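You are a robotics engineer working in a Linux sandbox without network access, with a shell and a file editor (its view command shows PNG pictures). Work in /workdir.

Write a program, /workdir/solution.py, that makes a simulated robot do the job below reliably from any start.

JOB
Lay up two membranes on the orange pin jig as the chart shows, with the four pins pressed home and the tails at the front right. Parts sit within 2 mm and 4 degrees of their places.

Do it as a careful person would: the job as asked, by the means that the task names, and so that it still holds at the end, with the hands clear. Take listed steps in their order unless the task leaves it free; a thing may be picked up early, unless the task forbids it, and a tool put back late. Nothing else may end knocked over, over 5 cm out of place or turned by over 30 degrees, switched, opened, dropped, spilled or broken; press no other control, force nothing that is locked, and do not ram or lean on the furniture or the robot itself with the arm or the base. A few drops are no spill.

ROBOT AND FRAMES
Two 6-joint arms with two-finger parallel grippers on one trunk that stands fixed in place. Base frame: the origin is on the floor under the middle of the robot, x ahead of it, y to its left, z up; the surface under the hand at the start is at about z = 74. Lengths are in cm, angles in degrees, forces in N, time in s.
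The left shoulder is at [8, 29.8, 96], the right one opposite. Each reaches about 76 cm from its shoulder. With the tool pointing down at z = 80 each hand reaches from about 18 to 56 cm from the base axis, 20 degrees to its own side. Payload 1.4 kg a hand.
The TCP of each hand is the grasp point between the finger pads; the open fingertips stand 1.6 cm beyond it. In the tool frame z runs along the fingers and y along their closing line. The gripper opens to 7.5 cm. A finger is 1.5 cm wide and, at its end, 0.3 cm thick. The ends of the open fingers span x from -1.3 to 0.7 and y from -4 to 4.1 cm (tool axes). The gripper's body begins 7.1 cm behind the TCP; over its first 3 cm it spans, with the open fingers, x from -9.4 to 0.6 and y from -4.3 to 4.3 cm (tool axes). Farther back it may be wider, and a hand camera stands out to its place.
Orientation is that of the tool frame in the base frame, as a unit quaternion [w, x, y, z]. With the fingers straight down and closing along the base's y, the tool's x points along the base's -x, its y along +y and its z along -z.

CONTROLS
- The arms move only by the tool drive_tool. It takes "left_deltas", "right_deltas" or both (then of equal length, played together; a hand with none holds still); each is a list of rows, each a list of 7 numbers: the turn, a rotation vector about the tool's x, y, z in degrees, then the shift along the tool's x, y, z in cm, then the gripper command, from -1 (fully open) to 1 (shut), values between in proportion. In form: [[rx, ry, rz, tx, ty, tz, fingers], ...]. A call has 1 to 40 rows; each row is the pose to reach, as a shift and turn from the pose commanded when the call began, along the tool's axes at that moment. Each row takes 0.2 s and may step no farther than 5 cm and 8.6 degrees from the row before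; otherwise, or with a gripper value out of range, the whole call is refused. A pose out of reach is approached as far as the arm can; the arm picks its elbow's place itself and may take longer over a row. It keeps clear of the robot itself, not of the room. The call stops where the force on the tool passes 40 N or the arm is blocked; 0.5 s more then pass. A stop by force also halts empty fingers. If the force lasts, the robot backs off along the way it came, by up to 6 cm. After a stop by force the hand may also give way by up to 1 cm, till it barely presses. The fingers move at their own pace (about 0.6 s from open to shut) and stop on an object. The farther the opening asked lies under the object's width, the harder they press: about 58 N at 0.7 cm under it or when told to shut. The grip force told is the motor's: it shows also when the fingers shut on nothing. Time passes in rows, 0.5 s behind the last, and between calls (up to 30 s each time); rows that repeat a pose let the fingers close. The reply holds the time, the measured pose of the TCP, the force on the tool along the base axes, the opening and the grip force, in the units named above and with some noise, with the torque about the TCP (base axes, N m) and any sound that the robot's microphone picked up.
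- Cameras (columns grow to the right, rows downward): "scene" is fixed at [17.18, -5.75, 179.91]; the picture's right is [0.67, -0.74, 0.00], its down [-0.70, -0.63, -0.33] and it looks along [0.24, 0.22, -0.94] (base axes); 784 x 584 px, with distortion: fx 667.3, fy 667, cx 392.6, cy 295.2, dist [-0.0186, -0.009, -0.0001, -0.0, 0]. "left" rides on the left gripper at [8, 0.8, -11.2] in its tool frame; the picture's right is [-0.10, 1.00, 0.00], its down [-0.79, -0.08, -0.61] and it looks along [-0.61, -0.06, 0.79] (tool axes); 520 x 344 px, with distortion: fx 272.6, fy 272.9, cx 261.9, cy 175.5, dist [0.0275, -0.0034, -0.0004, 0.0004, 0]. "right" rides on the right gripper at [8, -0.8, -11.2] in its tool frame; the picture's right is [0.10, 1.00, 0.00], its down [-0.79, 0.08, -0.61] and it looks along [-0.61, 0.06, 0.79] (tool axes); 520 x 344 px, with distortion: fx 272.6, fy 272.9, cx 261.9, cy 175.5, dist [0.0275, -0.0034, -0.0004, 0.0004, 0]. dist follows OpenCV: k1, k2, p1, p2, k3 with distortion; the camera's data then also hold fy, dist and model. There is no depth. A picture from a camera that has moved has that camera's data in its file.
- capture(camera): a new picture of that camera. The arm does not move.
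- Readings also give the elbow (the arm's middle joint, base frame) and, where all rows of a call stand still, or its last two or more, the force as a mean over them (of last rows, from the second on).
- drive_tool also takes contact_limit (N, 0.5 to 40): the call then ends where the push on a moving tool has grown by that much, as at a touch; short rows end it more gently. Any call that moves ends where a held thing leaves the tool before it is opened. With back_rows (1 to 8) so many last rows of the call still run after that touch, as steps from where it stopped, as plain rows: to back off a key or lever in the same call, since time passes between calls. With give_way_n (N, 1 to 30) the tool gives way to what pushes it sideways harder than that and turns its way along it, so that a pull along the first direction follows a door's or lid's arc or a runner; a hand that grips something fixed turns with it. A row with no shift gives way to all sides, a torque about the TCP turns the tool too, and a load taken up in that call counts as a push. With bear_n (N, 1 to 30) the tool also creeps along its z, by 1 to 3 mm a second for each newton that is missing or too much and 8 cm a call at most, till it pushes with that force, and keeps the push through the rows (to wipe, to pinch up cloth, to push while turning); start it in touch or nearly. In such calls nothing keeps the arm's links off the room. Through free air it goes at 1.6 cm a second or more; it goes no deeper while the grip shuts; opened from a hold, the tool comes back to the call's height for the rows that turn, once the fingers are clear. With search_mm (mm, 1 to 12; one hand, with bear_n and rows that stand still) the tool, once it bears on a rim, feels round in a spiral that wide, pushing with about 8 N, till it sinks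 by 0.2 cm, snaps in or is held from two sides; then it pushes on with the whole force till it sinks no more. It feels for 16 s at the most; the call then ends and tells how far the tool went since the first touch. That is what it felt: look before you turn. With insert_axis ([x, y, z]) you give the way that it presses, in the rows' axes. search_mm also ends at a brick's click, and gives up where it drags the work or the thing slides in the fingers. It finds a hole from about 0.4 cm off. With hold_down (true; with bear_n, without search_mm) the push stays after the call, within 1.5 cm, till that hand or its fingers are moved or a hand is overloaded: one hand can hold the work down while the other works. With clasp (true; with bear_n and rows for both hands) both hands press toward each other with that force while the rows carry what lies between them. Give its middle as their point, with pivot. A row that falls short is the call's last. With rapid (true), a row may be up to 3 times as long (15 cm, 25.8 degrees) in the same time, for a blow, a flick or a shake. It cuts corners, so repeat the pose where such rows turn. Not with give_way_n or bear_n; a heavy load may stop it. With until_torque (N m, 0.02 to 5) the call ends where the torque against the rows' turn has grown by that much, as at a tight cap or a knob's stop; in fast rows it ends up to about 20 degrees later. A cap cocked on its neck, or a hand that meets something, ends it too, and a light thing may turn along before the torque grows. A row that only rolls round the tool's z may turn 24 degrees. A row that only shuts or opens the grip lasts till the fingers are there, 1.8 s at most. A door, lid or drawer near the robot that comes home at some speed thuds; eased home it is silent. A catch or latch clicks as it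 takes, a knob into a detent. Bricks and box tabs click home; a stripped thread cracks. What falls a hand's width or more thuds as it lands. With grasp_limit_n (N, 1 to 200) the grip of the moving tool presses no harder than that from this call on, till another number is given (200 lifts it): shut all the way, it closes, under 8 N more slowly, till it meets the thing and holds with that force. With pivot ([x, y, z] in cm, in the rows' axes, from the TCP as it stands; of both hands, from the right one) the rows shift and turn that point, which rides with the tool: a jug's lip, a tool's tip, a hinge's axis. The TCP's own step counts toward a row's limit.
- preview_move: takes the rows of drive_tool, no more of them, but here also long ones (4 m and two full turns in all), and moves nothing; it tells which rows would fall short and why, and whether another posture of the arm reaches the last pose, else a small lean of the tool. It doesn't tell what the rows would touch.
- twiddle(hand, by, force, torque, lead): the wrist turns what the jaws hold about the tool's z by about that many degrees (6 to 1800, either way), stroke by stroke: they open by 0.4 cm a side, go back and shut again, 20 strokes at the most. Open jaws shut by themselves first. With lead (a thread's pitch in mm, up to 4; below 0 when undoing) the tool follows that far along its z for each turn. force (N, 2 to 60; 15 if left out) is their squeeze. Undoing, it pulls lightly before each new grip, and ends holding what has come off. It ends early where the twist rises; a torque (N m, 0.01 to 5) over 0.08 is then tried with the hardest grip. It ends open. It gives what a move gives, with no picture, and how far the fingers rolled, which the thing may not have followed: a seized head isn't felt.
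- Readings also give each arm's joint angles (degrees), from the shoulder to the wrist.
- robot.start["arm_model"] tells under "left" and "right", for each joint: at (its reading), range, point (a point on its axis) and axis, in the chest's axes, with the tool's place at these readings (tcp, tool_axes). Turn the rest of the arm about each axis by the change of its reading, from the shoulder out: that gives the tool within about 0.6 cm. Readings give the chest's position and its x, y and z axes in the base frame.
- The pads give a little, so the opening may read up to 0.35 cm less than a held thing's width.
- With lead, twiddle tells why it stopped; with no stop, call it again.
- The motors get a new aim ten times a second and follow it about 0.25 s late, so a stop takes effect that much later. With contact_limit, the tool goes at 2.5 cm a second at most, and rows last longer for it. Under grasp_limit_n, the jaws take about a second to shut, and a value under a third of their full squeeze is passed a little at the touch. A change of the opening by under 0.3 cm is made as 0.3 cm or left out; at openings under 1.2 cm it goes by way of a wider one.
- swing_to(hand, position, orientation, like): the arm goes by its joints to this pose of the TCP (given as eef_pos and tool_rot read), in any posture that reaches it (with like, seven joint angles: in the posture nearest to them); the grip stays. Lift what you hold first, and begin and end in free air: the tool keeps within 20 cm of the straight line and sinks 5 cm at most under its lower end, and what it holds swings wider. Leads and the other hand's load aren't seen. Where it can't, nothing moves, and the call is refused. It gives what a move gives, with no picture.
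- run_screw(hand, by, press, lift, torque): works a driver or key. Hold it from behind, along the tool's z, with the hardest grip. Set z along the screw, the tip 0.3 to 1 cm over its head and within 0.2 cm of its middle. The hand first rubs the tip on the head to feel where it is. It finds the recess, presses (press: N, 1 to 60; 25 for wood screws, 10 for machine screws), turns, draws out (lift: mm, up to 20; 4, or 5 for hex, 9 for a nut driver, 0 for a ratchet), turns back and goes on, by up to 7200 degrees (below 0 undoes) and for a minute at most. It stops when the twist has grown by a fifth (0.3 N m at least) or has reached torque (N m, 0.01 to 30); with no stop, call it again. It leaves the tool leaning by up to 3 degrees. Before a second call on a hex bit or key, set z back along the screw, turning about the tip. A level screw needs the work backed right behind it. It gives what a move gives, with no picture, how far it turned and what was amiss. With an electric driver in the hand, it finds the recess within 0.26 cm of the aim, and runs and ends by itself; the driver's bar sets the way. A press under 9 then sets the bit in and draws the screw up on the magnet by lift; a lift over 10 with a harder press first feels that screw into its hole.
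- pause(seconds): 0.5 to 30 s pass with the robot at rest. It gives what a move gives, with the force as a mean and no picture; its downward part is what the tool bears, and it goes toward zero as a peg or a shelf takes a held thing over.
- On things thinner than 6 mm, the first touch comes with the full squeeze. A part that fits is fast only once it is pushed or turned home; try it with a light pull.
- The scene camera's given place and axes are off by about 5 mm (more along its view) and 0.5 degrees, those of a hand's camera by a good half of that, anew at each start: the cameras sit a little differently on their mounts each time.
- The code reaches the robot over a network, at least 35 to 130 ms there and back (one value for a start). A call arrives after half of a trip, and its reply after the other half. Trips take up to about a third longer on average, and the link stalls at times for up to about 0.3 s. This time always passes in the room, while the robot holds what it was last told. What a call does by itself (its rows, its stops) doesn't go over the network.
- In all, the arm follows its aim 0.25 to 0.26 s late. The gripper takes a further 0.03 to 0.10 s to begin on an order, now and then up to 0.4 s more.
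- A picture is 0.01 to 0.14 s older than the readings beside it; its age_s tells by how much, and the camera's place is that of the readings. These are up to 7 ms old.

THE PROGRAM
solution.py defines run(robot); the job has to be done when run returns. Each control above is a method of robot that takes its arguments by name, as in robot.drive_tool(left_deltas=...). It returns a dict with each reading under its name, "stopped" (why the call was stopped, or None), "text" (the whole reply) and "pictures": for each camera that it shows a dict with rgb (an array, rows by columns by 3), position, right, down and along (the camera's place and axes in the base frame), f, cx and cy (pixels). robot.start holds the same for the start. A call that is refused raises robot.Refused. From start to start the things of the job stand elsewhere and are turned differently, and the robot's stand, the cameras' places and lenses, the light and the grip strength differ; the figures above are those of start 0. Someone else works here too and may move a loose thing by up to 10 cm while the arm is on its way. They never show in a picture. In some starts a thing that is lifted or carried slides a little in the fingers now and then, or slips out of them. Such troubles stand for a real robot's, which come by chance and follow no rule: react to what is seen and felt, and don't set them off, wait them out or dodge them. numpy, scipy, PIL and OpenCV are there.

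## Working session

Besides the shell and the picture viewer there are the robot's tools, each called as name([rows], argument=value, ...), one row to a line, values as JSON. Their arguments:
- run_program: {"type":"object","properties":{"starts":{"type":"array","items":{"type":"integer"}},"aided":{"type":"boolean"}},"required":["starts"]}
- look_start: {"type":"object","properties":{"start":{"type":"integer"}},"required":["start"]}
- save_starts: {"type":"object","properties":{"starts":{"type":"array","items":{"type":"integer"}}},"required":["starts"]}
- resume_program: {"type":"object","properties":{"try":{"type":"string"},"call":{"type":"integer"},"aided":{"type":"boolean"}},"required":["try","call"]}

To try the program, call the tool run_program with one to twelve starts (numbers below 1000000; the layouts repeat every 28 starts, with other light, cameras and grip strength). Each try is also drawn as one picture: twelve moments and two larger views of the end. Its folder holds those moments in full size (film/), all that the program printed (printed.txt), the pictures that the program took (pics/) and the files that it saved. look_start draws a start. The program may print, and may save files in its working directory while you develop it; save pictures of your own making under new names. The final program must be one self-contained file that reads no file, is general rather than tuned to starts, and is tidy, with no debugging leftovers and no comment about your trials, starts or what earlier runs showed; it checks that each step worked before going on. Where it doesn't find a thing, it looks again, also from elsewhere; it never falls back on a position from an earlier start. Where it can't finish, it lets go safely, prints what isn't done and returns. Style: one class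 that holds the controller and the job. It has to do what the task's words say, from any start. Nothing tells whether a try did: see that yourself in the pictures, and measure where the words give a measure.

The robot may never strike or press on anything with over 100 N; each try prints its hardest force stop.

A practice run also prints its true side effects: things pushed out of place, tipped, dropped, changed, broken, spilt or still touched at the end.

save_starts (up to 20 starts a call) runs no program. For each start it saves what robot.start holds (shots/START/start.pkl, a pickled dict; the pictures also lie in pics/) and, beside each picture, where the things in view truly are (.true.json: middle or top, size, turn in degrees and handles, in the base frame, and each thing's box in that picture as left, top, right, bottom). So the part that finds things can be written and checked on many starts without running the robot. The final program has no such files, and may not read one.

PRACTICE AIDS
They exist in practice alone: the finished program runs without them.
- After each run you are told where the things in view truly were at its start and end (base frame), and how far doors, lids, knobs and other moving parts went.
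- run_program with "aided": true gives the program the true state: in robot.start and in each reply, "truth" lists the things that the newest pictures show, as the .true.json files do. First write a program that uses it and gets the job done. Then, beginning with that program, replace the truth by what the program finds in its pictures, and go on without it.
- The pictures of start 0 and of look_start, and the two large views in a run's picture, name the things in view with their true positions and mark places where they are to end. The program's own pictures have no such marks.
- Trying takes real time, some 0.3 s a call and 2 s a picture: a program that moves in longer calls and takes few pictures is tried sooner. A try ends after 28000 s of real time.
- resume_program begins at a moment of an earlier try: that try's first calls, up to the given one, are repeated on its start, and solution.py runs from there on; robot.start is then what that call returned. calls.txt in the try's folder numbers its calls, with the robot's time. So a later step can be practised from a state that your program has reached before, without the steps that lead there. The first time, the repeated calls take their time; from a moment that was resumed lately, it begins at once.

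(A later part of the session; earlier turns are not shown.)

View /workdir/pics/a.png

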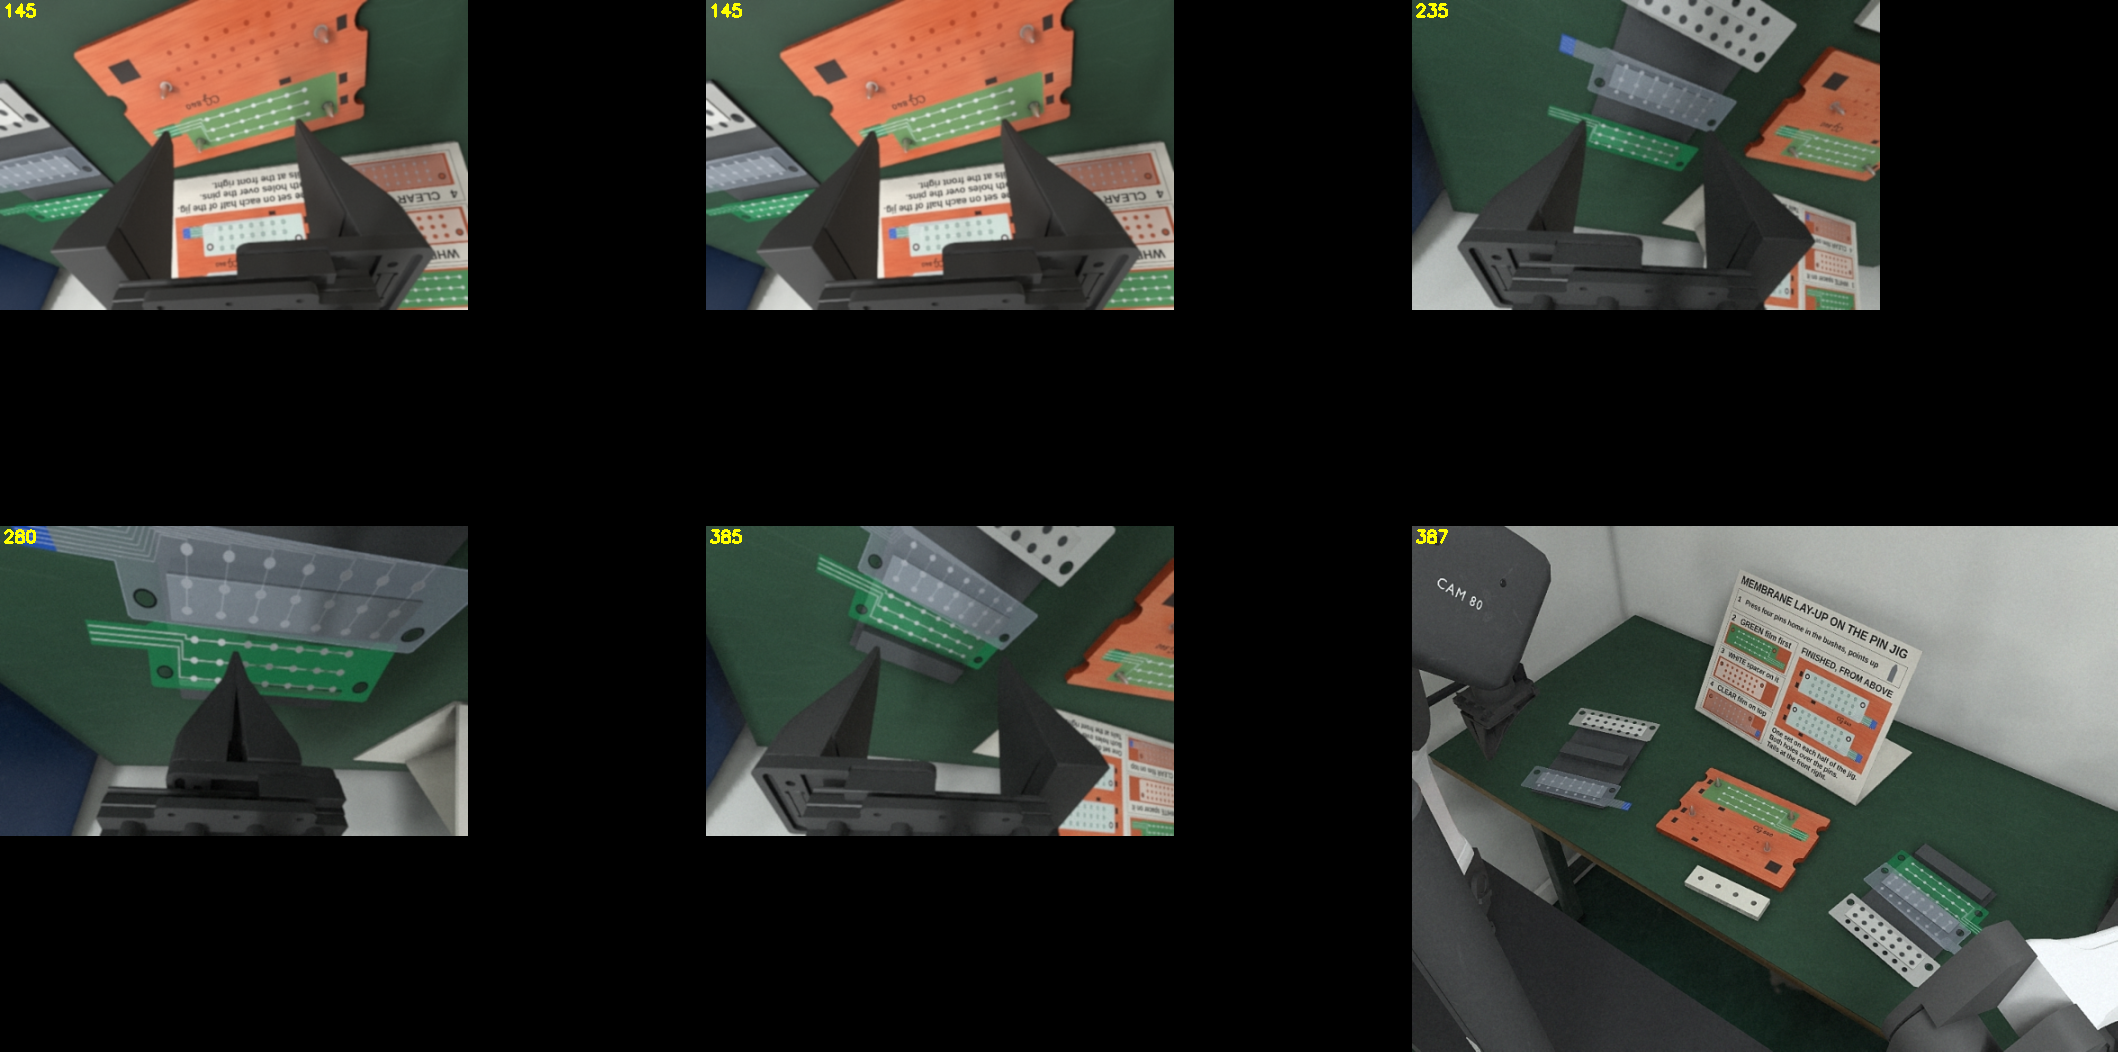

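```bash
cd /workdir && wc -l p1_vision.py p2_arm.py p3_job.py devwrap.py && cat p3_job.py
```

```text
  518 p1_vision.py
   99 p2_arm.py
 1103 p3_job.py
   29 devwrap.py
 1749 total


# ---------------------------------------------------------------- the job

TRAVEL_Z, CARRY_Z = 81.9, 78.7          # the lowest point of an empty and of a loaded hand between places
BODY_X, BODY_Z = 16.7, 86.0             # the hands keep ahead of the trunk, or above it
FILM_SQUEEZE, PIN_SQUEEZE, FULL_SQUEEZE = 10, 25, 200
TOUCH, REST_PUSH, PIN_PUSH = 5, 18, 28
FILM_GAP, PIN_GAP, FALLEN_GAP = 7.0, 2.6, 2.0       # openings of the fingers round a film and a pin
FILM_STOP = 4.5                         # jaws that miss a film's edges stop here, before they can turn it over
NUDGE = 4.3                             # how far the jig or a rest is pulled to bring it within reach
BUSHES = [shift(*half) @ shift(*hole) for half in HALVES[::-1] for hole in HOLES]
CLEAN_SPOTS = [shift(-1.2, y) for y in (1.3, -3, -6, 5)]            # on the jig, away from its marks and bushes
FOOT = shift(-1.5, 0, 0.4) @ turn(y=90)                             # of a fallen pin, with z toward its point
TRIES = 12
LEANS = sorted((abs(roll) / 3 + 2 * abs(pitch), roll, pitch)        # of a film over its pins: cost, roll, pitch
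               for roll in (0, 5, -5, 10, -10, 15, -15) for pitch in (0, 3, -3))
FILM_GRIPS = sorted((abs(x) / 3 + (depth < 0.8) + abs(pitch) / 10 + abs(roll) / 2, x, depth, heading, pitch, roll)
                    for x in (0, -2.5, 2.5, -5, 5) for depth in (0.55, 0.85) for heading in (0, 180)
                    for pitch in (0, 10, 20, 28, -10, -20) for roll in (0, 5, -5, 10, -10))
FILM_POINTS = np.array([(x, y, 0) for x in np.linspace(-9, 9, 13) for y in (-2.8, -1.9, 0, 1.9, 2.8)])


class MembraneJob:
    """Drives both arms by what their cameras see, sets the pins and lays up the films."""

    def __init__(self, robot):
        self.robot, self.state = robot, robot.start
        chest = np.array(robot.start["chest position"], float)
        self.hands = [SimpleNamespace(name=name, side=side, arm=arm_geometry(robot.start["arm_model"][name], chest),
                                      error=np.eye(4), gauged=False, parked=False, width=OPEN, load=None, mounts=[],
                                      watched=None)
                      for name, side in (("left", 1), ("right", -1))]
        for hand in self.hands:
            hand.mount = inv(make_view(robot.start["pictures"][hand.name]).pose) @ self.reading(hand)
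            hand.lens, hand.shoulder = self.see(hand, robot.start), shift(*hand.arm.base)
        self.parts = []
        self.front, self.wall = 30.0, 42.0      # between these x there is table, with nothing tall on it
        self.sockets = list(SOCKETS)    # those that may still hold a pin
        self.lost = None                # where a pin has left the hand
        self.sides = itertools.cycle(((-35, 35), (-60, 5), (-5, 60)))       # from which to look for it
        self.pins = []                  # the bushes whose pins are home
        self.laid = [0, 0]              # how many films lie on each half
        self.seat = None                # the block's pose in the jig's frame, while it stands there

    # ------------------------------------------------------------ moving

    def reading(self, hand):
        w, x, y, z = self.state[hand.name + "_tool_rot"]
        return pose(Rotation.from_quat([x, y, z, w]).as_matrix(), self.state[hand.name + "_eef_pos"])

    def opening(self, hand):
        return self.state[hand.name + "_width"]

    def tool(self, hand):
        """Where the tool is: its reading, less the error that the camera has shown."""
        read = self.reading(hand)
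        return pose(hand.error[:3, :3] @ read[:3, :3], read[:3, 3] + hand.error[:3, 3])

    @staticmethod
    def aim(hand, goal):
        """The reading at which the tool is at `goal`."""
        return pose(hand.error[:3, :3].T @ goal[:3, :3], goal[:3, 3] - hand.error[:3, 3])

    def slack(self, hand, goal, width):
        """Positive where the arm can take this pose, clear of the trunk; in degrees, roughly."""
        aim = self.aim(hand, goal)
        points = apply(aim, hand_points(width))
        gap = np.maximum(points[:, 0] - BODY_X, np.minimum(points[:, 2] - BODY_Z, points[:, 0] - 11)).min()
        return min(joints_for(hand.arm, aim)[1], 10 * gap)

    def overhang(self, points):
        """How far each point lies beyond the free space in front of the chart."""
        return points[:, 0] - self.wall - 0.35 * (points[:, 2] - TABLE_Z)

    def strain(self, hand, goals, width):
        """The cost of working at these poses: none with room to spare, endless beyond the arm's limits."""
        slack = min(self.slack(hand, goal, width) for goal in goals)
        points = apply(goals[0], hand_points(width))
        clear = (self.overhang(points) < 0) | (points[:, 2] < TABLE_Z + 5)
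        aside = self.known("jig") and abs(goals[0][1, 3] - self.known("jig")[0].frame[1, 3]) > 24
        return max(0, 13 - slack) ** 2 / 25 if slack > 1 and (aside or clear.all()) else np.inf

    def clearance(self, points, margin=0.0, but=None):
        """How high each point is above what lies under it.  Things count as wider by the margin."""
        solids = [(part.frame, box) for part in self.parts if part is not but for box in SOLIDS[part.kind]]
        solids += [(frame, SEATED_PIN) for frame in self.seated_pins()]
        frames, boxes = (np.array(column) for column in zip(*solids))
        x, y, z = ((points - frames[:, None, :3, 3]) @ frames[:, :3, :3]).T
        x0, x1, y0, y1, top = boxes.T
        over = (x > x0 - margin) & (x < x1 + margin) & (y > y0 - margin) & (y < y1 + margin)
        return np.minimum(np.where(over, z - top, np.inf).min(1), points[:, 2] - TABLE_Z)

    def room(self, tool, width, margin, but=None):
        """How far the fingers could sink from this pose."""
        return self.clearance(apply(tool, finger_points(width)), margin, but).min()

    def within_reach(self, hand, goal, spare=1):
        """The pose itself, or else the nearest one at its height that the arm can take."""
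        out = goal[:2, 3] - hand.arm.base[:2]
        for step in sorted(np.arange(-30, 12, 0.75), key=abs):
            moved = shift(*(step * out / norm(out))) @ goal
            if self.slack(hand, moved, hand.width) > spare:
                return moved
        return goal

    def drive(self, hand, goal=None, width=None, step=3.5, wait=0, **options):
        """Move in a straight line; then `wait` rows stand still."""
        hand.width = hand.width if width is None else width
        hand.parked = False
        start = self.reading(hand)
        path = poses_between(hand.arm, start, start if goal is None else self.aim(hand, goal), step)
        rows = [[*rotation_vector(move).tolist(), *move[:3, 3].tolist(), 1 - 2 * hand.width / OPEN]
                for move in inv(start) @ path[:22]]
        self.state = self.robot.drive_tool(**{hand.name + "_deltas": rows + rows[-1:] * wait}, **options)
        if hand.load and not self.holds(hand, hand.load.kind):
            self.note("slipped", hand.load.kind, self.opening(hand), self.tool(hand)[:3, 3])
            self.unload(hand)
        elif len(path) > len(rows) and not self.state["stopped"] and "out of reach" not in self.state["text"]:
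            self.drive(hand, goal, step=step, wait=wait, **options)

    def press(self, hand, force, goal=None, **options):
        """Bear straight down with this force, standing still or on the way to `goal`."""
        downward = self.tool(hand)[:3, :3].T @ (0, 0, -1)
        self.drive(hand, goal, step=0.5, bear_n=force, insert_axis=downward.tolist(), **options)

    def shut_on_ground(self, hand, width, squeeze):
        """Shut the fingers with their tips sliding over what is under them."""
        self.press(hand, TOUCH, wait=6)
        self.press(hand, TOUCH, width=width, wait=6, grasp_limit_n=squeeze)

    def holds(self, hand, kind):
        """Whether a part of this kind is between the shut fingers."""
        return -0.5 < self.opening(hand) - GRIP_WIDTHS[kind] < 0.7

    def unload(self, hand):
        """Note that the load has left the hand, and where."""
        load, hand.load = hand.load, None
        last = self.tool(hand) @ load.frame
        if load.kind in LAYERS:
            self.add(load.kind, flattened(last, PLATE_Z), loose=True)
        elif load.kind == "block":
            self.add("block", flattened(last, (load.origin @ load.frame)[2, 3]))
        else:
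            self.lost = shift(*last[:2, 3], PLATE_Z)

    def travel(self, hand, goal, width=None):
        """Go to a pose, above everything that lies on the table and in front of the chart."""
        for other in self.hands:
            if other is not hand and not other.parked and goal[1, 3] * hand.side < 40:
                self.park(other)
        start, load, hand.watched = self.tool(hand), hand.load, None
        outline, floor = hand_points(OPEN), TRAVEL_Z
        if load:
            underside = load.frame @ shift(z=(TABLE_Z - PLATE_Z) * (load.kind == "block"))
            outline = np.vstack([hand_points(hand.width), apply(underside, footprint(load.kind))])
            floor, width = CARRY_Z, None

        def lift(poses, back):
            points = np.vstack([apply(tool, outline) for tool in poses])
            return shift(-back * max(0.0, self.overhang(points).max() + 1), 0, max(0.0, floor - points[:, 2].min()))

        way = [lift([end], False) @ end for end in (start, goal)]
        if distance(start, goal) > 12 or norm(rotation_vector(inv(start) @ goal)) > 25:
            ends = [self.within_reach(hand, lift([end], True) @ end) for end in way]
            ends = lift(poses_between(hand.arm, *ends, 4), True) @ ends
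            tightest = min(poses_between(hand.arm, *ends, 4), key=lambda tool: self.slack(hand, tool, hand.width))
            detour = [self.within_reach(hand, tightest, 4)] * bool(self.slack(hand, tightest, hand.width) < 0)
            way[1:1] = [ends[0], *detour, ends[1]]
        for count, point in enumerate(way + [goal]):
            point = self.within_reach(hand, point)
            move = inv(self.tool(hand)) @ point
            if hand.load is load and (norm(move[:3, 3]) > 0.8 or norm(rotation_vector(move)) > 3):
                self.drive(hand, point, width if count else None)
        if width is not None and abs(self.opening(hand) - width) > 0.3:
            self.drive(hand, width=width, wait=1)

    def rise(self, hand, height):
        self.drive(hand, shift(z=height) @ self.tool(hand), step=1.0)

    def let_go(self, hand, width):
        if hand.load:
            self.unload(hand)
        self.drive(hand, width=width, wait=2)
        self.rise(hand, 3)

    def put_down(self, hand):
        """Set the load down at its resting place; a pin's is given in the jig's frame, and found by touch."""
        def over(height):
            return shift(z=height) @ (self.part("jig").frame if is_pin else np.eye(4)) @ hand.load.origin

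        is_pin = hand.load and hand.load.kind == "pin"
        if hand.load:
            self.rise(hand, 1)
        if hand.load:
            self.travel(hand, over(5))
        for height in (2, 0.7 if is_pin else 0.1):
            if hand.load:
                self.gauge(hand, self.see(hand))
                self.drive(hand, over(height), step=0.6, wait=1)
        if hand.load and is_pin:
            self.press(hand, TOUCH, wait=8)
            self.note("set down", (self.tool(hand) @ hand.load.frame)[:3, 3] if hand.load else 0, (self.tool(hand) @ hand.load.frame)[:3, 2] if hand.load else 0, self.state[hand.name + "_force"], self.state[hand.name + "_wrist_torque"])
        if hand.load:
            lean = tilt_of(self.tool(hand) @ hand.load.frame)
            self.let_go(hand, min(OPEN, self.opening(hand) + 1.5))
            if is_pin and lean < 20:
                self.add("pin", self.lost, loose=True)
                self.lost = None

    def park(self, hand):
        if not hand.parked:
            self.travel(hand, shift(25, 45 * hand.side, 98) @ DOWN)
            hand.parked = True

    # ------------------------------------------------------------ looking

    def see(self, hand, reply=None):
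        """A picture of a hand's camera.  The first few with open fingers show how it sits on its mount."""
        view = make_view((reply or self.robot.capture(camera=hand.name))["pictures"][hand.name])
        view.tool = hand.mount
        if len(hand.mounts) < 5 and not hand.load and self.opening(hand) > FILM_GAP - 0.2:
            mount = find_fingers(view, self.opening(hand))
            if mount is not None:
                hand.mounts.append(mount[:3, 3])
                view.tool = hand.mount = pose(mount[:3, :3], np.median(hand.mounts, axis=0))
        view.pose = self.tool(hand) @ inv(view.tool)
        hide_fingers(view, view.tool, self.opening(hand))
        if hand.load and hand.load.kind in LAYERS:
            self.measure_load(hand.load, view)
        return view

    def measure_load(self, load, view):
        """See whether the held film has slid in the fingers, and hide it in the picture."""
        fits = []
        for tip, sink in ((0, 0), (0, -0.5), (5, 0), (-5, 0), (10, 0), (-10, 0), (17, 0), (-17, 0)):
            tipped = shift(z=1.1) @ turn(y=tip) @ shift(z=-1.1)
            fit = track(view, view.tool @ tipped @ load.frame @ shift(z=sink), MODELS[load.kind],
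                        (2, 4, 1, 0.4, 0.15, 0.4), signed=False)
            if fit and fit.fit > 0.5:
                fit.score -= abs(tip) + 6 * abs(sink)
                fits.append(fit)
        fit = best_fit(fits)
        self.note("load", load.kind, *(("fit %.2f" % fit.fit, np.array(fit.share), (inv(view.tool @ load.frame) @ fit.frame)[:3, 3], rotation_vector(inv(view.tool @ load.frame) @ fit.frame)) if fit else ("not seen",)))
        if fit:
            load.frame = inv(view.tool) @ fit.frame
        hide(view, view.tool @ load.frame, MODELS[load.kind][:, :3])

    def add(self, kind, frame, loose=False):
        self.parts.append(SimpleNamespace(kind=kind, frame=frame, loose=loose, rest=None, moved=0, misses=0, votes=1))
        return self.parts[-1]

    def forget(self, part):
        self.parts = [other for other in self.parts if other is not part]

    def known(self, *kinds):
        return [part for part in self.parts if part.kind in kinds]

    def rest_near(self, film):
        return next((rest for rest in self.known("rest") if distance(rest.frame, film.frame) < 21), None)

    def films_on(self, rest):
        return [film for film in self.known(*LAYERS) if film.rest is rest and not film.loose]

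    def lacking(self, kind):
        """How many parts of this kind the job still needs and has not found."""
        if kind in LAYERS:
            held = sum(hand.load.kind == kind for hand in self.hands if hand.load)
            return sum(count <= LAYERS.index(kind) for count in self.laid) - len(self.known(kind)) - held
< truncated lines 276-806 >
... SimpleNamespace(kind="pin", frame=held, origin=spot @ inv(held))
        self.rise(hand, 2.5)

    def press_pin(self, hand, bush, pitch):
        """Feel the held pin into a bush and press it till it snaps home."""
        jig, pin = self.part("jig"), hand.load
        heading = self.pin_heading(hand, jig.frame @ bush, pitch)[1]
        spots = np.array(list(itertools.product(np.linspace(-0.5, 0.5, 21), repeat=2)))
        doubt = spots @ turn(z=heading)[:2, :2] / (0.22, 0.13)      # the jaws centre the pin in one direction only
        chances = 1 / (1 + (doubt ** 2).sum(1)) ** 2

        def over(spot, height):
            return jig.frame @ bush @ level(*spot, height, heading) @ inv(pin.frame)

        def touches():
            return self.state[hand.name + "_force"][2] > 20

        def look():
            if not (hand.load and self.measure(hand, jig)):
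                return None
            place = (inv(jig.frame @ bush) @ self.tool(hand) @ pin.frame)[:3, 3]
            if place[2] > 0.15 and touches():       # the pin has slid out of the fingers a little
                pin.frame, place[2] = pin.frame @ shift(z=-place[2]), 0
            return place

        self.travel(hand, over((0, 0), CARRY_Z - PLATE_Z))
        foot = look()
        if foot is None or norm(foot[:2]) > 3:
            return False
        for attempt in range(2 * TRIES):
            spot = spots[chances.argmax()]
            for height in (1.3, 0.5, 0.3, 0.25, 0.2, 0.2)[attempt > 0:]:
                if foot is None or foot[2] < -0.15 or (0.08 < foot[2] < 0.5 and norm(foot[:2] - spot) < 0.1):
                    break
                self.drive(hand, over(spot, height), step=1.5, wait=1)
                foot = look()
            self.note("over bush", spot, foot)
            for _ in range(2):
                if foot is not None and foot[2] > -0.15 and not touches():
                    self.drive(hand, over(spot, -0.35), step=0.3, wait=1)
                    foot = look()
                    self.note("pecked", foot, self.state[hand.name + "_force"])
            if foot is None:
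                return False
            if foot[2] < -0.15 or attempt % 4 == 3:
                self.press(hand, PIN_PUSH, wait=9, search_mm=4 if foot[2] < -0.15 else 7)
                snapped = "snap" in self.state["text"]
                foot = look()
                self.note("pressed", snapped, foot)
                if foot is None or snapped or foot[2] < 0.15 - PIN_DEPTH:
                    return snapped or foot is not None
            chances *= 1 - 0.9 * np.exp(-((spots - foot[:2]) ** 2).sum(1) / 0.13 ** 2)
            self.rise(hand, 1.2 - foot[2])
            foot = look()
        return False

    def bring_pin(self, index):
        """Take a standing pin to a bush; True if it is home there."""
        plan = self.plan_pin(BUSHES[index])
        if plan is None:
            if not self.nudge_jig(self.nearer_hand(self.part("jig").frame @ BUSHES[index]).shoulder):
                raise RuntimeError("a pin is out of reach")
            return False
        hand = plan.hand
        self.note("pin plan", index, plan.part.kind, hand.name, plan.pitch, plan.socket, round(plan.cost, 1))
        self.take_pin(plan)
        if hand.load and self.press_pin(hand, BUSHES[index], plan.pitch):
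            self.pins.append(index)
            self.let_go(hand, PIN_GAP)
            self.lost = None
        elif hand.load:
            self.put_down(hand)
            self.look_at(hand, self.part("jig"))
        return index in self.pins

    def set_pin(self, index):
        """Get a pin home in this bush, wherever it has to be fetched from."""
        for _ in range(3 * TRIES):
            for pin in self.known(*PINS):
                pin.misses += 1
                if pin.misses > 2:
                    self.forget(pin)
                    self.lost = pin.frame
            if self.lost is not None or not (self.sockets or self.known(*PINS)):
                self.look_for_pin()
            elif self.known("fallen"):
                self.move_fallen(self.part("fallen"))
            elif self.bring_pin(index):
                return
        raise RuntimeError("a pin could not be set")

    # ------------------------------------------------------------ films

    def half(self, index):
        return self.part("jig").frame @ shift(*HALVES[index])

    def waiting(self, kind):
        """The halves on which a film of this kind comes next."""
        return [index for index, count in enumerate(self.laid) if count == LAYERS.index(kind)]

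    def plan_lean(self, hand, place, grip):
        """The cost of the best lean of a film, held by `grip`, over a place, and that lean as a pose."""
        best = (np.inf, np.eye(4))
        for cost, roll, pitch in LEANS:
            lean = shift(y=HOLES[0][1]) @ turn(roll, pitch) @ shift(y=-HOLES[0][1])
            cost += 8 * max(0.0, dip(lean @ grip) - 1.3)
            if cost < best[0] and abs((lean @ grip)[2, 1]) < 0.27:
                cost += self.strain(hand, [place @ shift(z=height) @ lean @ grip for height in (1, 3)], FILM_GAP)
                best = min(best, (cost, lean), key=lambda entry: entry[0])
        return best

    def plan_film(self, hand, film, index, frame):
        """The easiest grip with which a hand can take a film from this pose to a half of the jig."""
        best = SimpleNamespace(cost=np.inf, film=film, index=index)
        if max(distance(place, hand.shoulder) for place in (frame, self.half(index))) > 70:
            return best
        for cost, x, depth, heading, pitch, roll in FILM_GRIPS:
            if cost >= best.cost:
                break
            tool = frame @ grip_pose(x, 0, heading, pitch, roll)
            cost += self.strain(hand, [shift(z=height) @ tool for height in (-depth, 1.5)], FILM_GAP)
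            if cost >= best.cost:
                continue
            room = min(self.room(tool, GRIP_WIDTHS[film.kind], 0.1, film), self.room(tool, FILM_GAP, 0.1, film) + 0.25)
            grounded, sink = room < depth + 0.1, min(depth, room)
            bite = sink - EXTENTS[film.kind][2] * abs(np.sin(np.radians(roll)))
            if bite < (-0.2 if grounded else 0.25):
                continue
            grip = grip_pose(x, -sink, heading, pitch, roll)
            cost += grounded + (bite < 0.25) + 3 * (self.room(tool, FILM_GAP, 0.8, film) < sink - 0.6)
            cost += self.plan_lean(hand, self.half(index), grip)[0] if cost < best.cost else 0
            if cost < best.cost:
                best = SimpleNamespace(cost=cost, film=film, index=index, hand=hand, grip=grip, grounded=grounded)
                best.text = (x, round(float(sink), 2), heading, pitch, roll, bool(grounded))  # dev
        return best

    def plan_layer(self, kind):
        """The plan for the film of this kind that is to be laid next."""
        def plan(film, index):
            frame = self.settled(film, film.frame, 0.4 * film.loose)
            return min((self.plan_film(hand, film, index, frame) for hand in self.hands), key=lambda plan: plan.cost)

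        def effort(plan):
            hand = self.hands[int(plan.film.frame[1, 3] < self.half(0)[1, 3])]
            return plan.cost if np.isfinite(plan.cost) else 100 + distance(hand.shoulder, self.half(plan.index))

        if self.lacking(kind) > 0:
            self.look_around(kind)
        choices = [[plan(film, index) for film, index in zip(self.known(kind), order)]
                   for order in itertools.permutations(self.waiting(kind))]
        plans = min(choices, key=lambda plans: sum(map(effort, plans)))
        return min(plans, key=lambda plan: (not plan.film.loose, plan.cost))

    def take_film(self, plan):
        """Grip a film by its long edges.  Where it lies on something, the fingertips slide over that."""
        hand, film = plan.hand, plan.film
        film.misses += 1
        if not self.approach(hand, film, shift(z=0.35 * plan.grounded) @ plan.grip, FILM_GAP):
            return
        if plan.grounded:
            self.shut_on_ground(hand, FILM_STOP, FILM_SQUEEZE)
        else:
            self.drive(hand, width=FILM_STOP, wait=3, grasp_limit_n=FILM_SQUEEZE)
        if not self.holds(hand, film.kind):
            self.note("empty grip", self.opening(hand))
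            self.let_go(hand, FILM_GAP)
            film.loose = True
            self.look_at(hand, film)
            return
        self.forget(film)
        frame = inv(self.tool(hand)) @ film.frame
        frame = shift(y=-(frame @ shift(inv(frame)[0, 3]))[1, 3]) @ frame
        hand.load = SimpleNamespace(kind=film.kind, frame=frame, origin=self.tool(hand))
        self.see(hand)
        self.rise(hand, 2)

    def thread_film(self, hand, index):
        """Line the held film up over a half and lower its holes onto the pins."""
        jig, film = self.part("jig"), hand.load

        def over(height):
            lean = self.plan_lean(hand, self.half(index), inv(film.frame))[1]
            return self.half(index) @ shift(z=height) @ lean @ inv(film.frame)

        def look():
            if hand.load and self.measure(hand, jig):
                self.note("holes", (apply(inv(self.half(index)) @ self.tool(hand) @ film.frame, np.c_[HOLES, (0, 0)]) - np.c_[HOLES, (0, 0)]).ravel())
                return holes_off(inv(self.half(index)) @ self.tool(hand) @ film.frame)
            return None

        self.travel(hand, over(CARRY_Z - PLATE_Z + 1))
        for attempt in range(TRIES):
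            off = look()
            if off is None or off.aside > 4:
                return False
            if off.aside > 0.15 + 0.02 * attempt or off.lower > 3.1:
                self.drive(hand, over(2.7), step=1.5, wait=1)
                continue
            low = max(0.6, dip(shift(z=-PLATE_Z) @ over(0)) + 0.2)
            for _ in range(2):
                self.drive(hand, over(low), step=0.5, wait=1)
                off = look()
                if off is None:
                    return False
                if off.aside > 0.35 or off.upper < low + 0.3:
                    break
            if off.aside < 0.35 and off.upper < max(1.85, low + 0.3):
                return True
            self.rise(hand, 2.3)
        return False

    def is_laid(self, view, kind, index):
        """Whether the picture shows a film of this kind flat on the pins of a half."""
        place, fits = inv(view.pose) @ self.part("jig").frame @ laid_pose(kind, index), []
        for left, right in ((0, 0), (1.9, 0), (0, 1.9), (1.9, 1.9)):
            guess = place @ shift(z=(left + right) / 2) @ turn(y=3.6 * (left - right))
            fit = track(view, guess, MODELS[kind], (3, 3, 2, 0.5, 0.5, 0.5), signed=False)
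            self.note("  laid?", left, right, fit and (round(fit.fit, 2), round(fit.score), np.array(fit.share), np.array(list(vars(holes_off(inv(place) @ fit.frame)).values())), kind_fits(view, fit.frame, kind), tab_is_missing(view, fit.frame)))
            if fit and fit.fit > (0.6 if left or right else 0.5) and kind_fits(view, fit.frame, kind):
                fits += [] if kind == "clear" and tab_is_missing(view, fit.frame) else [fit]
        fit = best_fit(fits)
        off = fit and holes_off(inv(place) @ fit.frame)
        self.note("laid", kind, "fit %.2f" % (fit.fit if fit else 0), off and np.array(list(vars(off).values())), "[]" * (not fit))
        return bool(fit) and off.aside < 0.5 and off.upper < 0.9

    def check_film(self, hand, film):
        """Look at a film that has left the hand.  It joins a stack if it lies flat on the pins."""
        for index in self.waiting(film.kind):
            for _ in range(2 if distance(film.frame, self.half(index)) < 4 else 0):
                view = self.look_at(hand, self.part("jig"))
                if view and self.is_laid(view, film.kind, index):
                    self.laid[index] += 1
                    self.forget(film)
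                    return True
                hand = self.hands[hand is self.hands[0]]
        self.look_at(hand, film)
        return False

    def lay_film(self, kind):
        """Bring one film of this kind onto a half that waits for it."""
        for _ in range(TRIES):
            plan = self.plan_layer(kind)
            for _ in range(TRIES):
                if not self.ease(plan):
                    break
                plan = self.plan_layer(kind)
            if not np.isfinite(plan.cost):
                break
            self.note("film plan", kind, plan.hand.name, plan.index, plan.text, plan.film.loose, round(plan.cost, 1))
            hand = plan.hand
            self.take_film(plan)
            for _ in range(3):
                if hand.load and self.thread_film(hand, plan.index):
                    self.let_go(hand, 6.6)
                elif hand.load:
                    self.look_at(hand, self.part("jig"))
            self.put_down(hand)
            if any(film.loose and self.check_film(hand, film) for film in self.known(kind)):
                return
        raise RuntimeError(f"a {kind} film could not be laid")

    # ------------------------------------------------------------ the whole job

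    def prepare(self):
        """Find everything, and let each hand learn its error from the jig."""
        self.look_around("jig", "block", *LAYERS)
        for green in self.known("green"):
            films = [min(self.known(kind), key=lambda film: distance(film.frame, green.frame)) for kind in LAYERS]
            middle = np.median([(inv(green.frame) @ film.frame)[1, 3] for film in films])
            rest = self.add("rest", green.frame @ shift(y=RIB_PITCH * round(middle / RIB_PITCH)))
            for film in films:
                place = inv(rest.frame) @ film.frame
                film.rib = level(0, RIB_PITCH * round(place[1, 3] / RIB_PITCH), 0, 180 * (place[0, 0] < 0))
                film.rest, film.loose = rest, distance(place, film.rib) > 3
            self.follow(green)
        for hand in self.hands[::-1]:
            for _ in range(3):
                if self.look_at(hand, self.part("jig")):
                    break
        self.wall = max(self.wall, apply(self.part("jig").frame, footprint("jig"))[:, 0].max() + 2)
        self.front = min(apply(part.frame, footprint(part.kind))[:, 0].min() for part in self.known("block", "rest"))

    def jig_is_turned(self):
        return abs(wrap(yaw_of(self.part("jig").frame) - JIG_YAW)) > 45

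    def run(self):
        try:
            self.prepare()
            for index in range(len(BUSHES)):
                self.set_pin(index)
            if self.jig_is_turned():
                self.turn_jig()
            for kind in LAYERS:
                while self.waiting(kind):
                    self.lay_film(kind)
        except (RuntimeError, self.robot.Refused) as trouble:
            print("Not finished:", trouble)
        for hand in self.hands:
            self.put_down(hand)
            self.park(hand)


def run(robot):
    MembraneJob(robot).run()
```

```bash
cd /workdir && sed -n 270,560p p3_job.py
```

```text
        return 1 - len(self.known(kind)) - (kind == "block" and self.seat is not None)

    def survey(self, view, middle, radius, spread=0):
        """Note the parts in a picture that have not been found yet."""
        for part in self.known("jig", "block", *LAYERS):
            hide(view, inv(view.pose) @ part.frame, footprint(part.kind, 1))
        for kind in ("jig", "white", "green", "clear", "block"):
            height = REST_Z if kind in LAYERS else PLATE_Z
            while self.lacking(kind) > 0:
                fit = find(view, kind, level(*middle, height, 0), radius, np.arange(-180, 180, 4.0),
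                           self.model_of(kind, np.array([0, 0, 100])), spread)
                self.note("survey", kind, fit and (round(fit.fit, 2), round(fit.shown, 2), (view.pose @ fit.frame)[:3, 3], yaw_of(view.pose @ fit.frame)))
                if not fit or (min(fit.fit, fit.shown) < 0.8 if kind == "block" else fit.fit < 0.62 or fit.shown < 0.5):
                    break
                self.add(kind, flattened(view.pose @ fit.frame, height), kind in LAYERS and bool(self.known("rest")))
                hide(view, fit.frame, footprint(kind))

    def look_around(self, *kinds):
        """Look with the scene camera, then with the hands, till the parts of these kinds are found."""
        for hand in self.hands:
            self.park(hand)
        self.survey(make_view(self.robot.capture(camera="scene")["pictures"]["scene"]), (46, 10), (30, 60))
        for x, y, side in [(x, y, side) for y in (8, 38) for side in (1, -1) for x in (26, 38)]:
            if all(self.lacking(kind) <= 0 for kind in kinds):
                return
            hand = self.hands[side < 0]
            self.travel(hand, shift(x, side * y, 98) @ DOWN, OPEN)
            self.survey(self.see(hand), (x + 10, side * y), (22, 28), 4)
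        lost = [kind for kind in kinds if self.lacking(kind) > 0]
        if lost:
            raise RuntimeError("could not find: " + ", ".join(lost))

    def part(self, kind):
        if not self.known(kind):
            self.look_around(kind)
        return self.known(kind)[0]

    def model_of(self, kind, eye):
        """The edges of a part as seen from `eye`; on the jig, laid films take the place of what they cover."""
        model = MODELS[kind]
        for height in (0, 0.6, 1.2) if kind == "jig" and self.seat is not None else ():
            sight = model[:, :3] + (eye - model[:, :3]) * height / eye[2]
            model = model[~covers("block", apply(inv(self.seat), sight).T, 0.5)]
        for index, (x, y) in enumerate(HALVES if kind == "jig" else ()):
            if self.laid[index]:
                covered = (abs(model[:, 1] - y) < 3.0) & (model[:, 0] - x > -9.1) & (model[:, 5] != OUTLINE)
                model = np.vstack([model[~covered], laid_edges(LAYERS[min(self.laid[index], 2) - 1], index)])
        return model

    def hide_twins(self, view, film):
        """Hide the other films of a film's kind, laid or not."""
        twins = [other.frame for other in self.known(film.kind) if other is not film]
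        twins += [jig.frame @ laid_pose(film.kind, index) for jig in self.known("jig")
                  for index, count in enumerate(self.laid) if count > LAYERS.index(film.kind)]
        for frame in twins:
            hide(view, inv(view.pose) @ frame, footprint(film.kind))

    def measure(self, hand, part, view=None):
        """Find a part with a hand's camera.  The tilt and height of the jig or block show the arm's error."""
        view = view or self.see(hand)
        if part.kind in PINS:
            return self.measure_pin(hand, part, view)
        yaws = np.arange(-44, 45, 4.0)
        if part.kind in LAYERS or (part.kind == "jig" and not self.pins):
            yaws = np.r_[yaws, yaws + 180]
        if part.loose:
            self.hide_twins(view, part)
        fit, model = None, self.model_of(part.kind, (inv(part.frame) @ view.pose)[:3, 3])
        steady = hand.watched is part
        for spread in (0, 5, 10) if part.loose else (0, 5):
            if not fit or fit.fit < 0.85:
                fit = best_fit([fit, find(view, part.kind, part.frame, (12, 12), yaws, model, spread, steady)])
        if not fit or fit.fit < 0.55 or fit.hit.sum() < 30:
            self.note("measure failed", hand.name, part.kind, fit and (fit.fit, fit.hit.sum()))
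            return False
        seen, tcp = view.pose @ fit.frame, self.tool(hand)[:3, 3]
        found = flattened(seen, part.frame[2, 3])
        if part.kind in LAYERS:
            correction = np.eye(4)
        elif tilt_of(seen) > 4 + 25 * (fit.fit - 0.6):
            self.note("measure failed by tilt", hand.name, part.kind, fit.fit, tilt_of(seen))
            return False
        elif not hand.gauged and distance(found, part.frame) < 5 and abs(yaw_of(inv(found) @ part.frame)) < 9:
            correction = part.frame @ inv(seen)
        else:
            correction = shift(*tcp) @ pose((found @ inv(seen))[:3, :3]) @ shift(*-tcp)
            correction[2, 3] += (found - correction @ seen)[2, 3]
        self.note("measure", hand.name, part.kind, "fit %.2f n %d" % (fit.fit, fit.hit.sum()), np.array(fit.share), "tilt %.1f" % tilt_of(seen), "d", apply(correction, tcp) - tcp, "moved", (inv(part.frame) @ correction @ seen)[:3, 3], "%.1f" % yaw_of(inv(part.frame) @ correction @ seen), "at", (correction @ seen)[:3, 3], "%.0f" % yaw_of(correction @ seen))
        hand.error = pose(correction[:3, :3] @ hand.error[:3, :3], hand.error[:3, 3] + apply(correction, tcp) - tcp)
        hand.gauged, hand.watched, part.frame = True, part, correction @ seen
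        view.pose = self.tool(hand) @ inv(view.tool)
        if part.rest and not part.loose:
            part.loose = fit.shown > 0.7 and (tilt_of(part.frame) > 8 or abs(part.frame[2, 3] - REST_Z) > 1.2)
            if not part.loose:
                self.follow(part)
        if part.kind == "jig":
            self.wall = max(self.wall, part.frame[0, 3] + EXTENTS["jig"][2] + 2)
        return True

    def follow(self, film):
        """A film on its rest shows where the rest and the other films on it are."""
        rest = film.rest
        if (inv(rest.frame @ film.rib) @ film.frame)[0, 0] < 0:
            film.rib = film.rib @ turn(z=180)
        rest.frame = flattened(film.frame) @ inv(film.rib)
        for other in self.films_on(rest):
            other.frame = other.frame if other is film else rest.frame @ other.rib

    def shows(self, hand, tool, part):
        """Whether a hand's camera has enough of a part in its picture when the tool is at this pose."""
        points = apply(hand.mount @ inv(tool) @ part.frame, MODELS[part.kind][:, :3])
        return in_sight(hand.lens, project(hand.lens, points)).sum() > 80

    def gauge(self, hand, view):
        """Learn the arm's error here from the jig or the block, where the picture shows enough of one."""
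        for part in self.known("jig", "block"):
            if self.shows(hand, self.tool(hand), part) and self.measure(hand, part, view):
                return

    def view_of(self, hand, frame, aside, height):
        """A picture of a place from this height, with the camera turned aside by so much."""
        above = flattened(frame) @ turn(z=bearing(hand.arm, frame)) @ shift(-2)
        self.travel(hand, self.within_reach(hand, above @ grip_pose(0, height, aside, 10), 14), OPEN)
        return self.see(hand)

    def look_at(self, hand, part):
        """Measure a part from a good height and give the picture; forget the part if it is not there."""
        for aside, height in ((0, 12), (35, 15), (-35, 15)):
            view = self.view_of(hand, part.frame, aside, height)
            if self.measure(hand, part, view):
                return view
        self.forget(part)
        if part.kind == "jig":
            hand.error, hand.gauged = np.eye(4), False
        return None

    def nearer_hand(self, frame):
        return min(self.hands, key=lambda hand: distance(frame, hand.shoulder))

    def approach(self, hand, part, grip, width):
        """Lower the empty hand to `grip` (a pose in the part's frame), or onto what the part lies on.

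        Gives up where the part is not where the grip was planned for."""
        planned, gap = part.frame, np.inf
        self.travel(hand, shift(z=7) @ part.frame @ grip, width)
        for count, height in enumerate((2.2, 0, 0, 0, 0)):
            if not self.measure(hand, part):
                self.look_at(hand, part)
                return False
            moved, goal = inv(planned) @ part.frame, part.frame @ grip
            turned = norm(rotation_vector(moved)) > (25 if part.kind in PINS else 9)
            if turned or norm(moved[:2, 3]) > 2.5 or self.slack(hand, goal, width) < -1:
                return False
            miss, last_gap = inv(goal) @ self.tool(hand), gap
            gap, aside = (self.tool(hand) - goal)[2, 3], distance(self.tool(hand), goal)
            blocked = count > 2 and gap > max(0.25, last_gap - 0.15)
            if (abs(gap) < 0.2 and aside < 0.2 and norm(rotation_vector(miss)) < 1.5) or blocked or count == 4:
                break
            self.drive(hand, shift(z=height) @ goal, step=1.5, wait=1, **({"contact_limit": 18} if part.loose else {}))
        self.note("approached", count, "%.2f %.2f" % (gap, aside), rotation_vector(miss), blocked, self.state[hand.name + "_force"])
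        return aside < 0.5 and gap < 0.7

    # ------------------------------------------------------------ sliding things over the table

    def overlap(self, part, frame):
        """The area that a part at this pose, with a margin, shares with the other things that stand on the table."""
        corners = np.float32(apply(frame, footprint(part.kind, 0.7))[:, :2])
        return sum(cv2.intersectConvexConvex(corners, np.float32(apply(other.frame, footprint(other.kind))[:, :2]))[0]
                   for other in self.known("jig", "block", "rest") if other is not part)

    def has_room(self, part, goal):
        """Whether a part can slide to a pose without running into anything or off the table."""
        before, after = (apply(frame, footprint(part.kind))[:, 0].max() for frame in (part.frame, goal))
        return goal[0, 3] > self.front + 4 and after < max(self.wall - 0.5, before) and all(
            self.overlap(part, part.frame + share * (goal - part.frame)) < self.overlap(part, part.frame) + 0.1
            for share in (0.25, 0.5, 0.75, 1))

    def stroke(self, part, spots, way, force=None):
        """Lower the shut fingertips to one of these spots of a part and move them along `way`.

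        With a `force` they bear down meanwhile.  False if no hand can get there and reach so far."""
        choices = []
        for spot, heading, pitch in itertools.product(spots, range(0, 360, 45), (0, 15, 30)):
            grip = spot @ grip_pose(0, 0, heading, pitch)
            rooms = [self.room(part.frame @ grip, 0, margin) for margin in (0.3, 0.7)]
            for hand in self.hands if rooms[0] > -0.35 else ():
                cost = max(self.strain(hand, [shift(*move, height) @ part.frame @ grip for height in (0, 3)], 0)
                           for move in ((0, 0), way))
                if np.isfinite(cost):
                    blind = sum(not self.shows(hand, shift(z=height) @ part.frame @ grip, part) for height in (0, 7))
                    aside = abs(wrap(heading - bearing(hand.arm, part.frame @ spot)))
                    cost += 1.5 * blind + pitch / 15 + aside / 60 + hand.parked + (rooms[1] < -0.35)
                    choices.append((cost, hand, grip))
        cost, hand, grip = min(choices, key=lambda choice: choice[0], default=(np.inf, None, None))
        if cost > 7:
            return False
        self.note("stroke", part.kind, hand.name, grip[:3, 3], way, "%.1f" % cost)
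        if self.approach(hand, part, grip, 0):
            start = part.frame  # dev
            if force:
                self.press(hand, force, wait=5)
                self.press(hand, force, shift(*way) @ self.tool(hand))
            else:
                self.drive(hand, shift(*way) @ part.frame @ grip, step=0.6)
            self.note("  force", self.state[hand.name + "_force"])
            hand.watched = None
            self.drive(hand, shift(*(-0.5 * way / norm(way)), 4) @ self.tool(hand), step=1.0)
            if not self.measure(hand, part):
                self.look_at(hand, part)
            self.note("pull", (part.frame - start)[:3, 3], "%.1f" % yaw_of(inv(start) @ part.frame))
        return True

    def push_jig(self, goal):
        """Push the jig by its edges to a pose, each time with the stroke that brings it nearest."""
        def cost(frame):
            gap = distance(frame, goal)
            return max(0, abs(yaw_of(inv(frame) @ goal)) - 3) + gap + 0.2 * gap ** 2

        # Each edge spot has its x toward the jig.
        spots = [turn(z=angle) @ shift(-depth, share * (width - 2.3)) for share in (-1, 0, 1)
                 for angle, depth, width in ((0, 13, 8.8), (90, 8.8, 13), (180, 13, 8.8), (270, 8.8, 13))]
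        failures = [0] * len(spots)
        for _ in range(3 * TRIES):
            jig, strokes = self.part("jig"), []
            before = cost(jig.frame)
            self.note("haul", (goal - jig.frame)[:2, 3], "%.0f" % yaw_of(inv(jig.frame) @ goal))
            for index, spot in enumerate(spots):
                start = jig.frame @ spot @ shift(-1.9)
                for angle, length in itertools.product((-25, 0, 25), (1, 2, 3, 5, 7, 10)):
                    way = length * (start @ turn(z=angle))[:2, 0]
                    frame = pushed_jig(jig.frame, spot, way)
                    if (cost(frame) < before - 1.5 * 3 ** failures[index] and start[0, 3] < self.wall
                            and self.has_room(jig, frame)):
                        strokes.append((cost(frame), index, way + 1.2 * start[:2, 0]))
            used = next((index for _, index, way in sorted(strokes, key=lambda stroke: stroke[0])
                         if self.stroke(jig, [spots[index] @ shift(-1.9, 0, -0.7)], way)), None)
            if used is None:
                return
            failures[used] += cost(jig.frame) > before - 1

    def move_block(self, goal):
        """Lift the block and set it down at `goal`, either way round."""
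        grips = [(abs(x) / 3 + abs(pitch) / 15, grip_pose(x, -0.7, heading, pitch))
                 for x in (0, 3.5, -3.5) for heading in (0, 180) for pitch in (0, 15, 28, -15)]
        for _ in range(5):
            block = self.part("block")
            if distance(block.frame, goal) < 1.5:
                return
            cost, hand, grip, end = min(
                ((extra + hand.parked + self.strain(hand, [block.frame @ grip, end @ grip], OPEN)
                  + abs(yaw_of(inv(block.frame) @ end)) / 90, hand, grip, end)
                 for hand, (extra, grip), end in itertools.product(self.hands, grips, (goal, goal @ turn(z=180)))),
                key=lambda choice: choice[0])
            self.note("block plan", hand.name, grip[:3, 3], cost)
            if np.isfinite(cost) and self.approach(hand, block, grip, OPEN):
                self.forget(block)
                hand.load = SimpleNamespace(kind="block", frame=inv(grip), origin=end @ grip)
                self.drive(hand, width=0, wait=3, grasp_limit_n=FULL_SQUEEZE)
                self.put_down(hand)
                self.look_at(hand, self.part("block"))
        raise RuntimeError("the pin block could not be moved")

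    def turn_jig(self):
        """Turn the jig round till its tails' end lies to the right.  The block, which is in the way, rides on it."""
        jig_home, block_home = self.part("jig").frame, self.part("block").frame
        self.move_block(jig_home @ level(HALVES[0][0], 0, PLATE_Z - TABLE_Z, 90))
        self.seat = inv(self.part("jig").frame) @ self.part("block").frame
        self.forget(self.part("block"))
        room = min(self.wall - JIG_RADIUS - 1.5, self.front + JIG_RADIUS - 3)
        clear = apply(block_home, footprint("block"))[:, 0].max() + EXTENTS["jig"][2] + 3
        for x in (room, np.clip(clear, jig_home[0, 3] - 3, jig_home[0, 3])):
            self.push_jig(level(x, *jig_home[1:3, 3], JIG_YAW))
        self.add("block", self.part("jig").frame @ self.seat)
        self.seat = None
        self.move_block(block_home)
        if self.jig_is_turned():
            raise RuntimeError("the jig could not be turned round")

    def way_nearer(self, part, shoulder, length):
        """The pose at this distance to which a part can slide that is nearest to a shoulder; None if none gains much."""
        goals = [shift(*(length * turn(z=angle)[:2, 0])) @ part.frame for angle in range(0, 360, 15)]
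        return min((goal for goal in goals if length > 1.5 and self.has_room(part, goal)
                    and distance(goal, shoulder) < distance(part.frame, shoulder) - length / 3),
                   key=lambda goal: distance(goal, shoulder), default=None)

    def ease(self, plan):
        """Slide a film that is hard to bring, its rest or the jig to a better place; False if nothing helps."""
        film, rest = plan.film, self.rest_near(plan.film)
        if film.loose and (plan.cost > 9 or film.misses > 1) and film.moved < 5 and self.slide_film(plan):
            return True
        shoulder = self.nearer_hand(film.frame).shoulder
```

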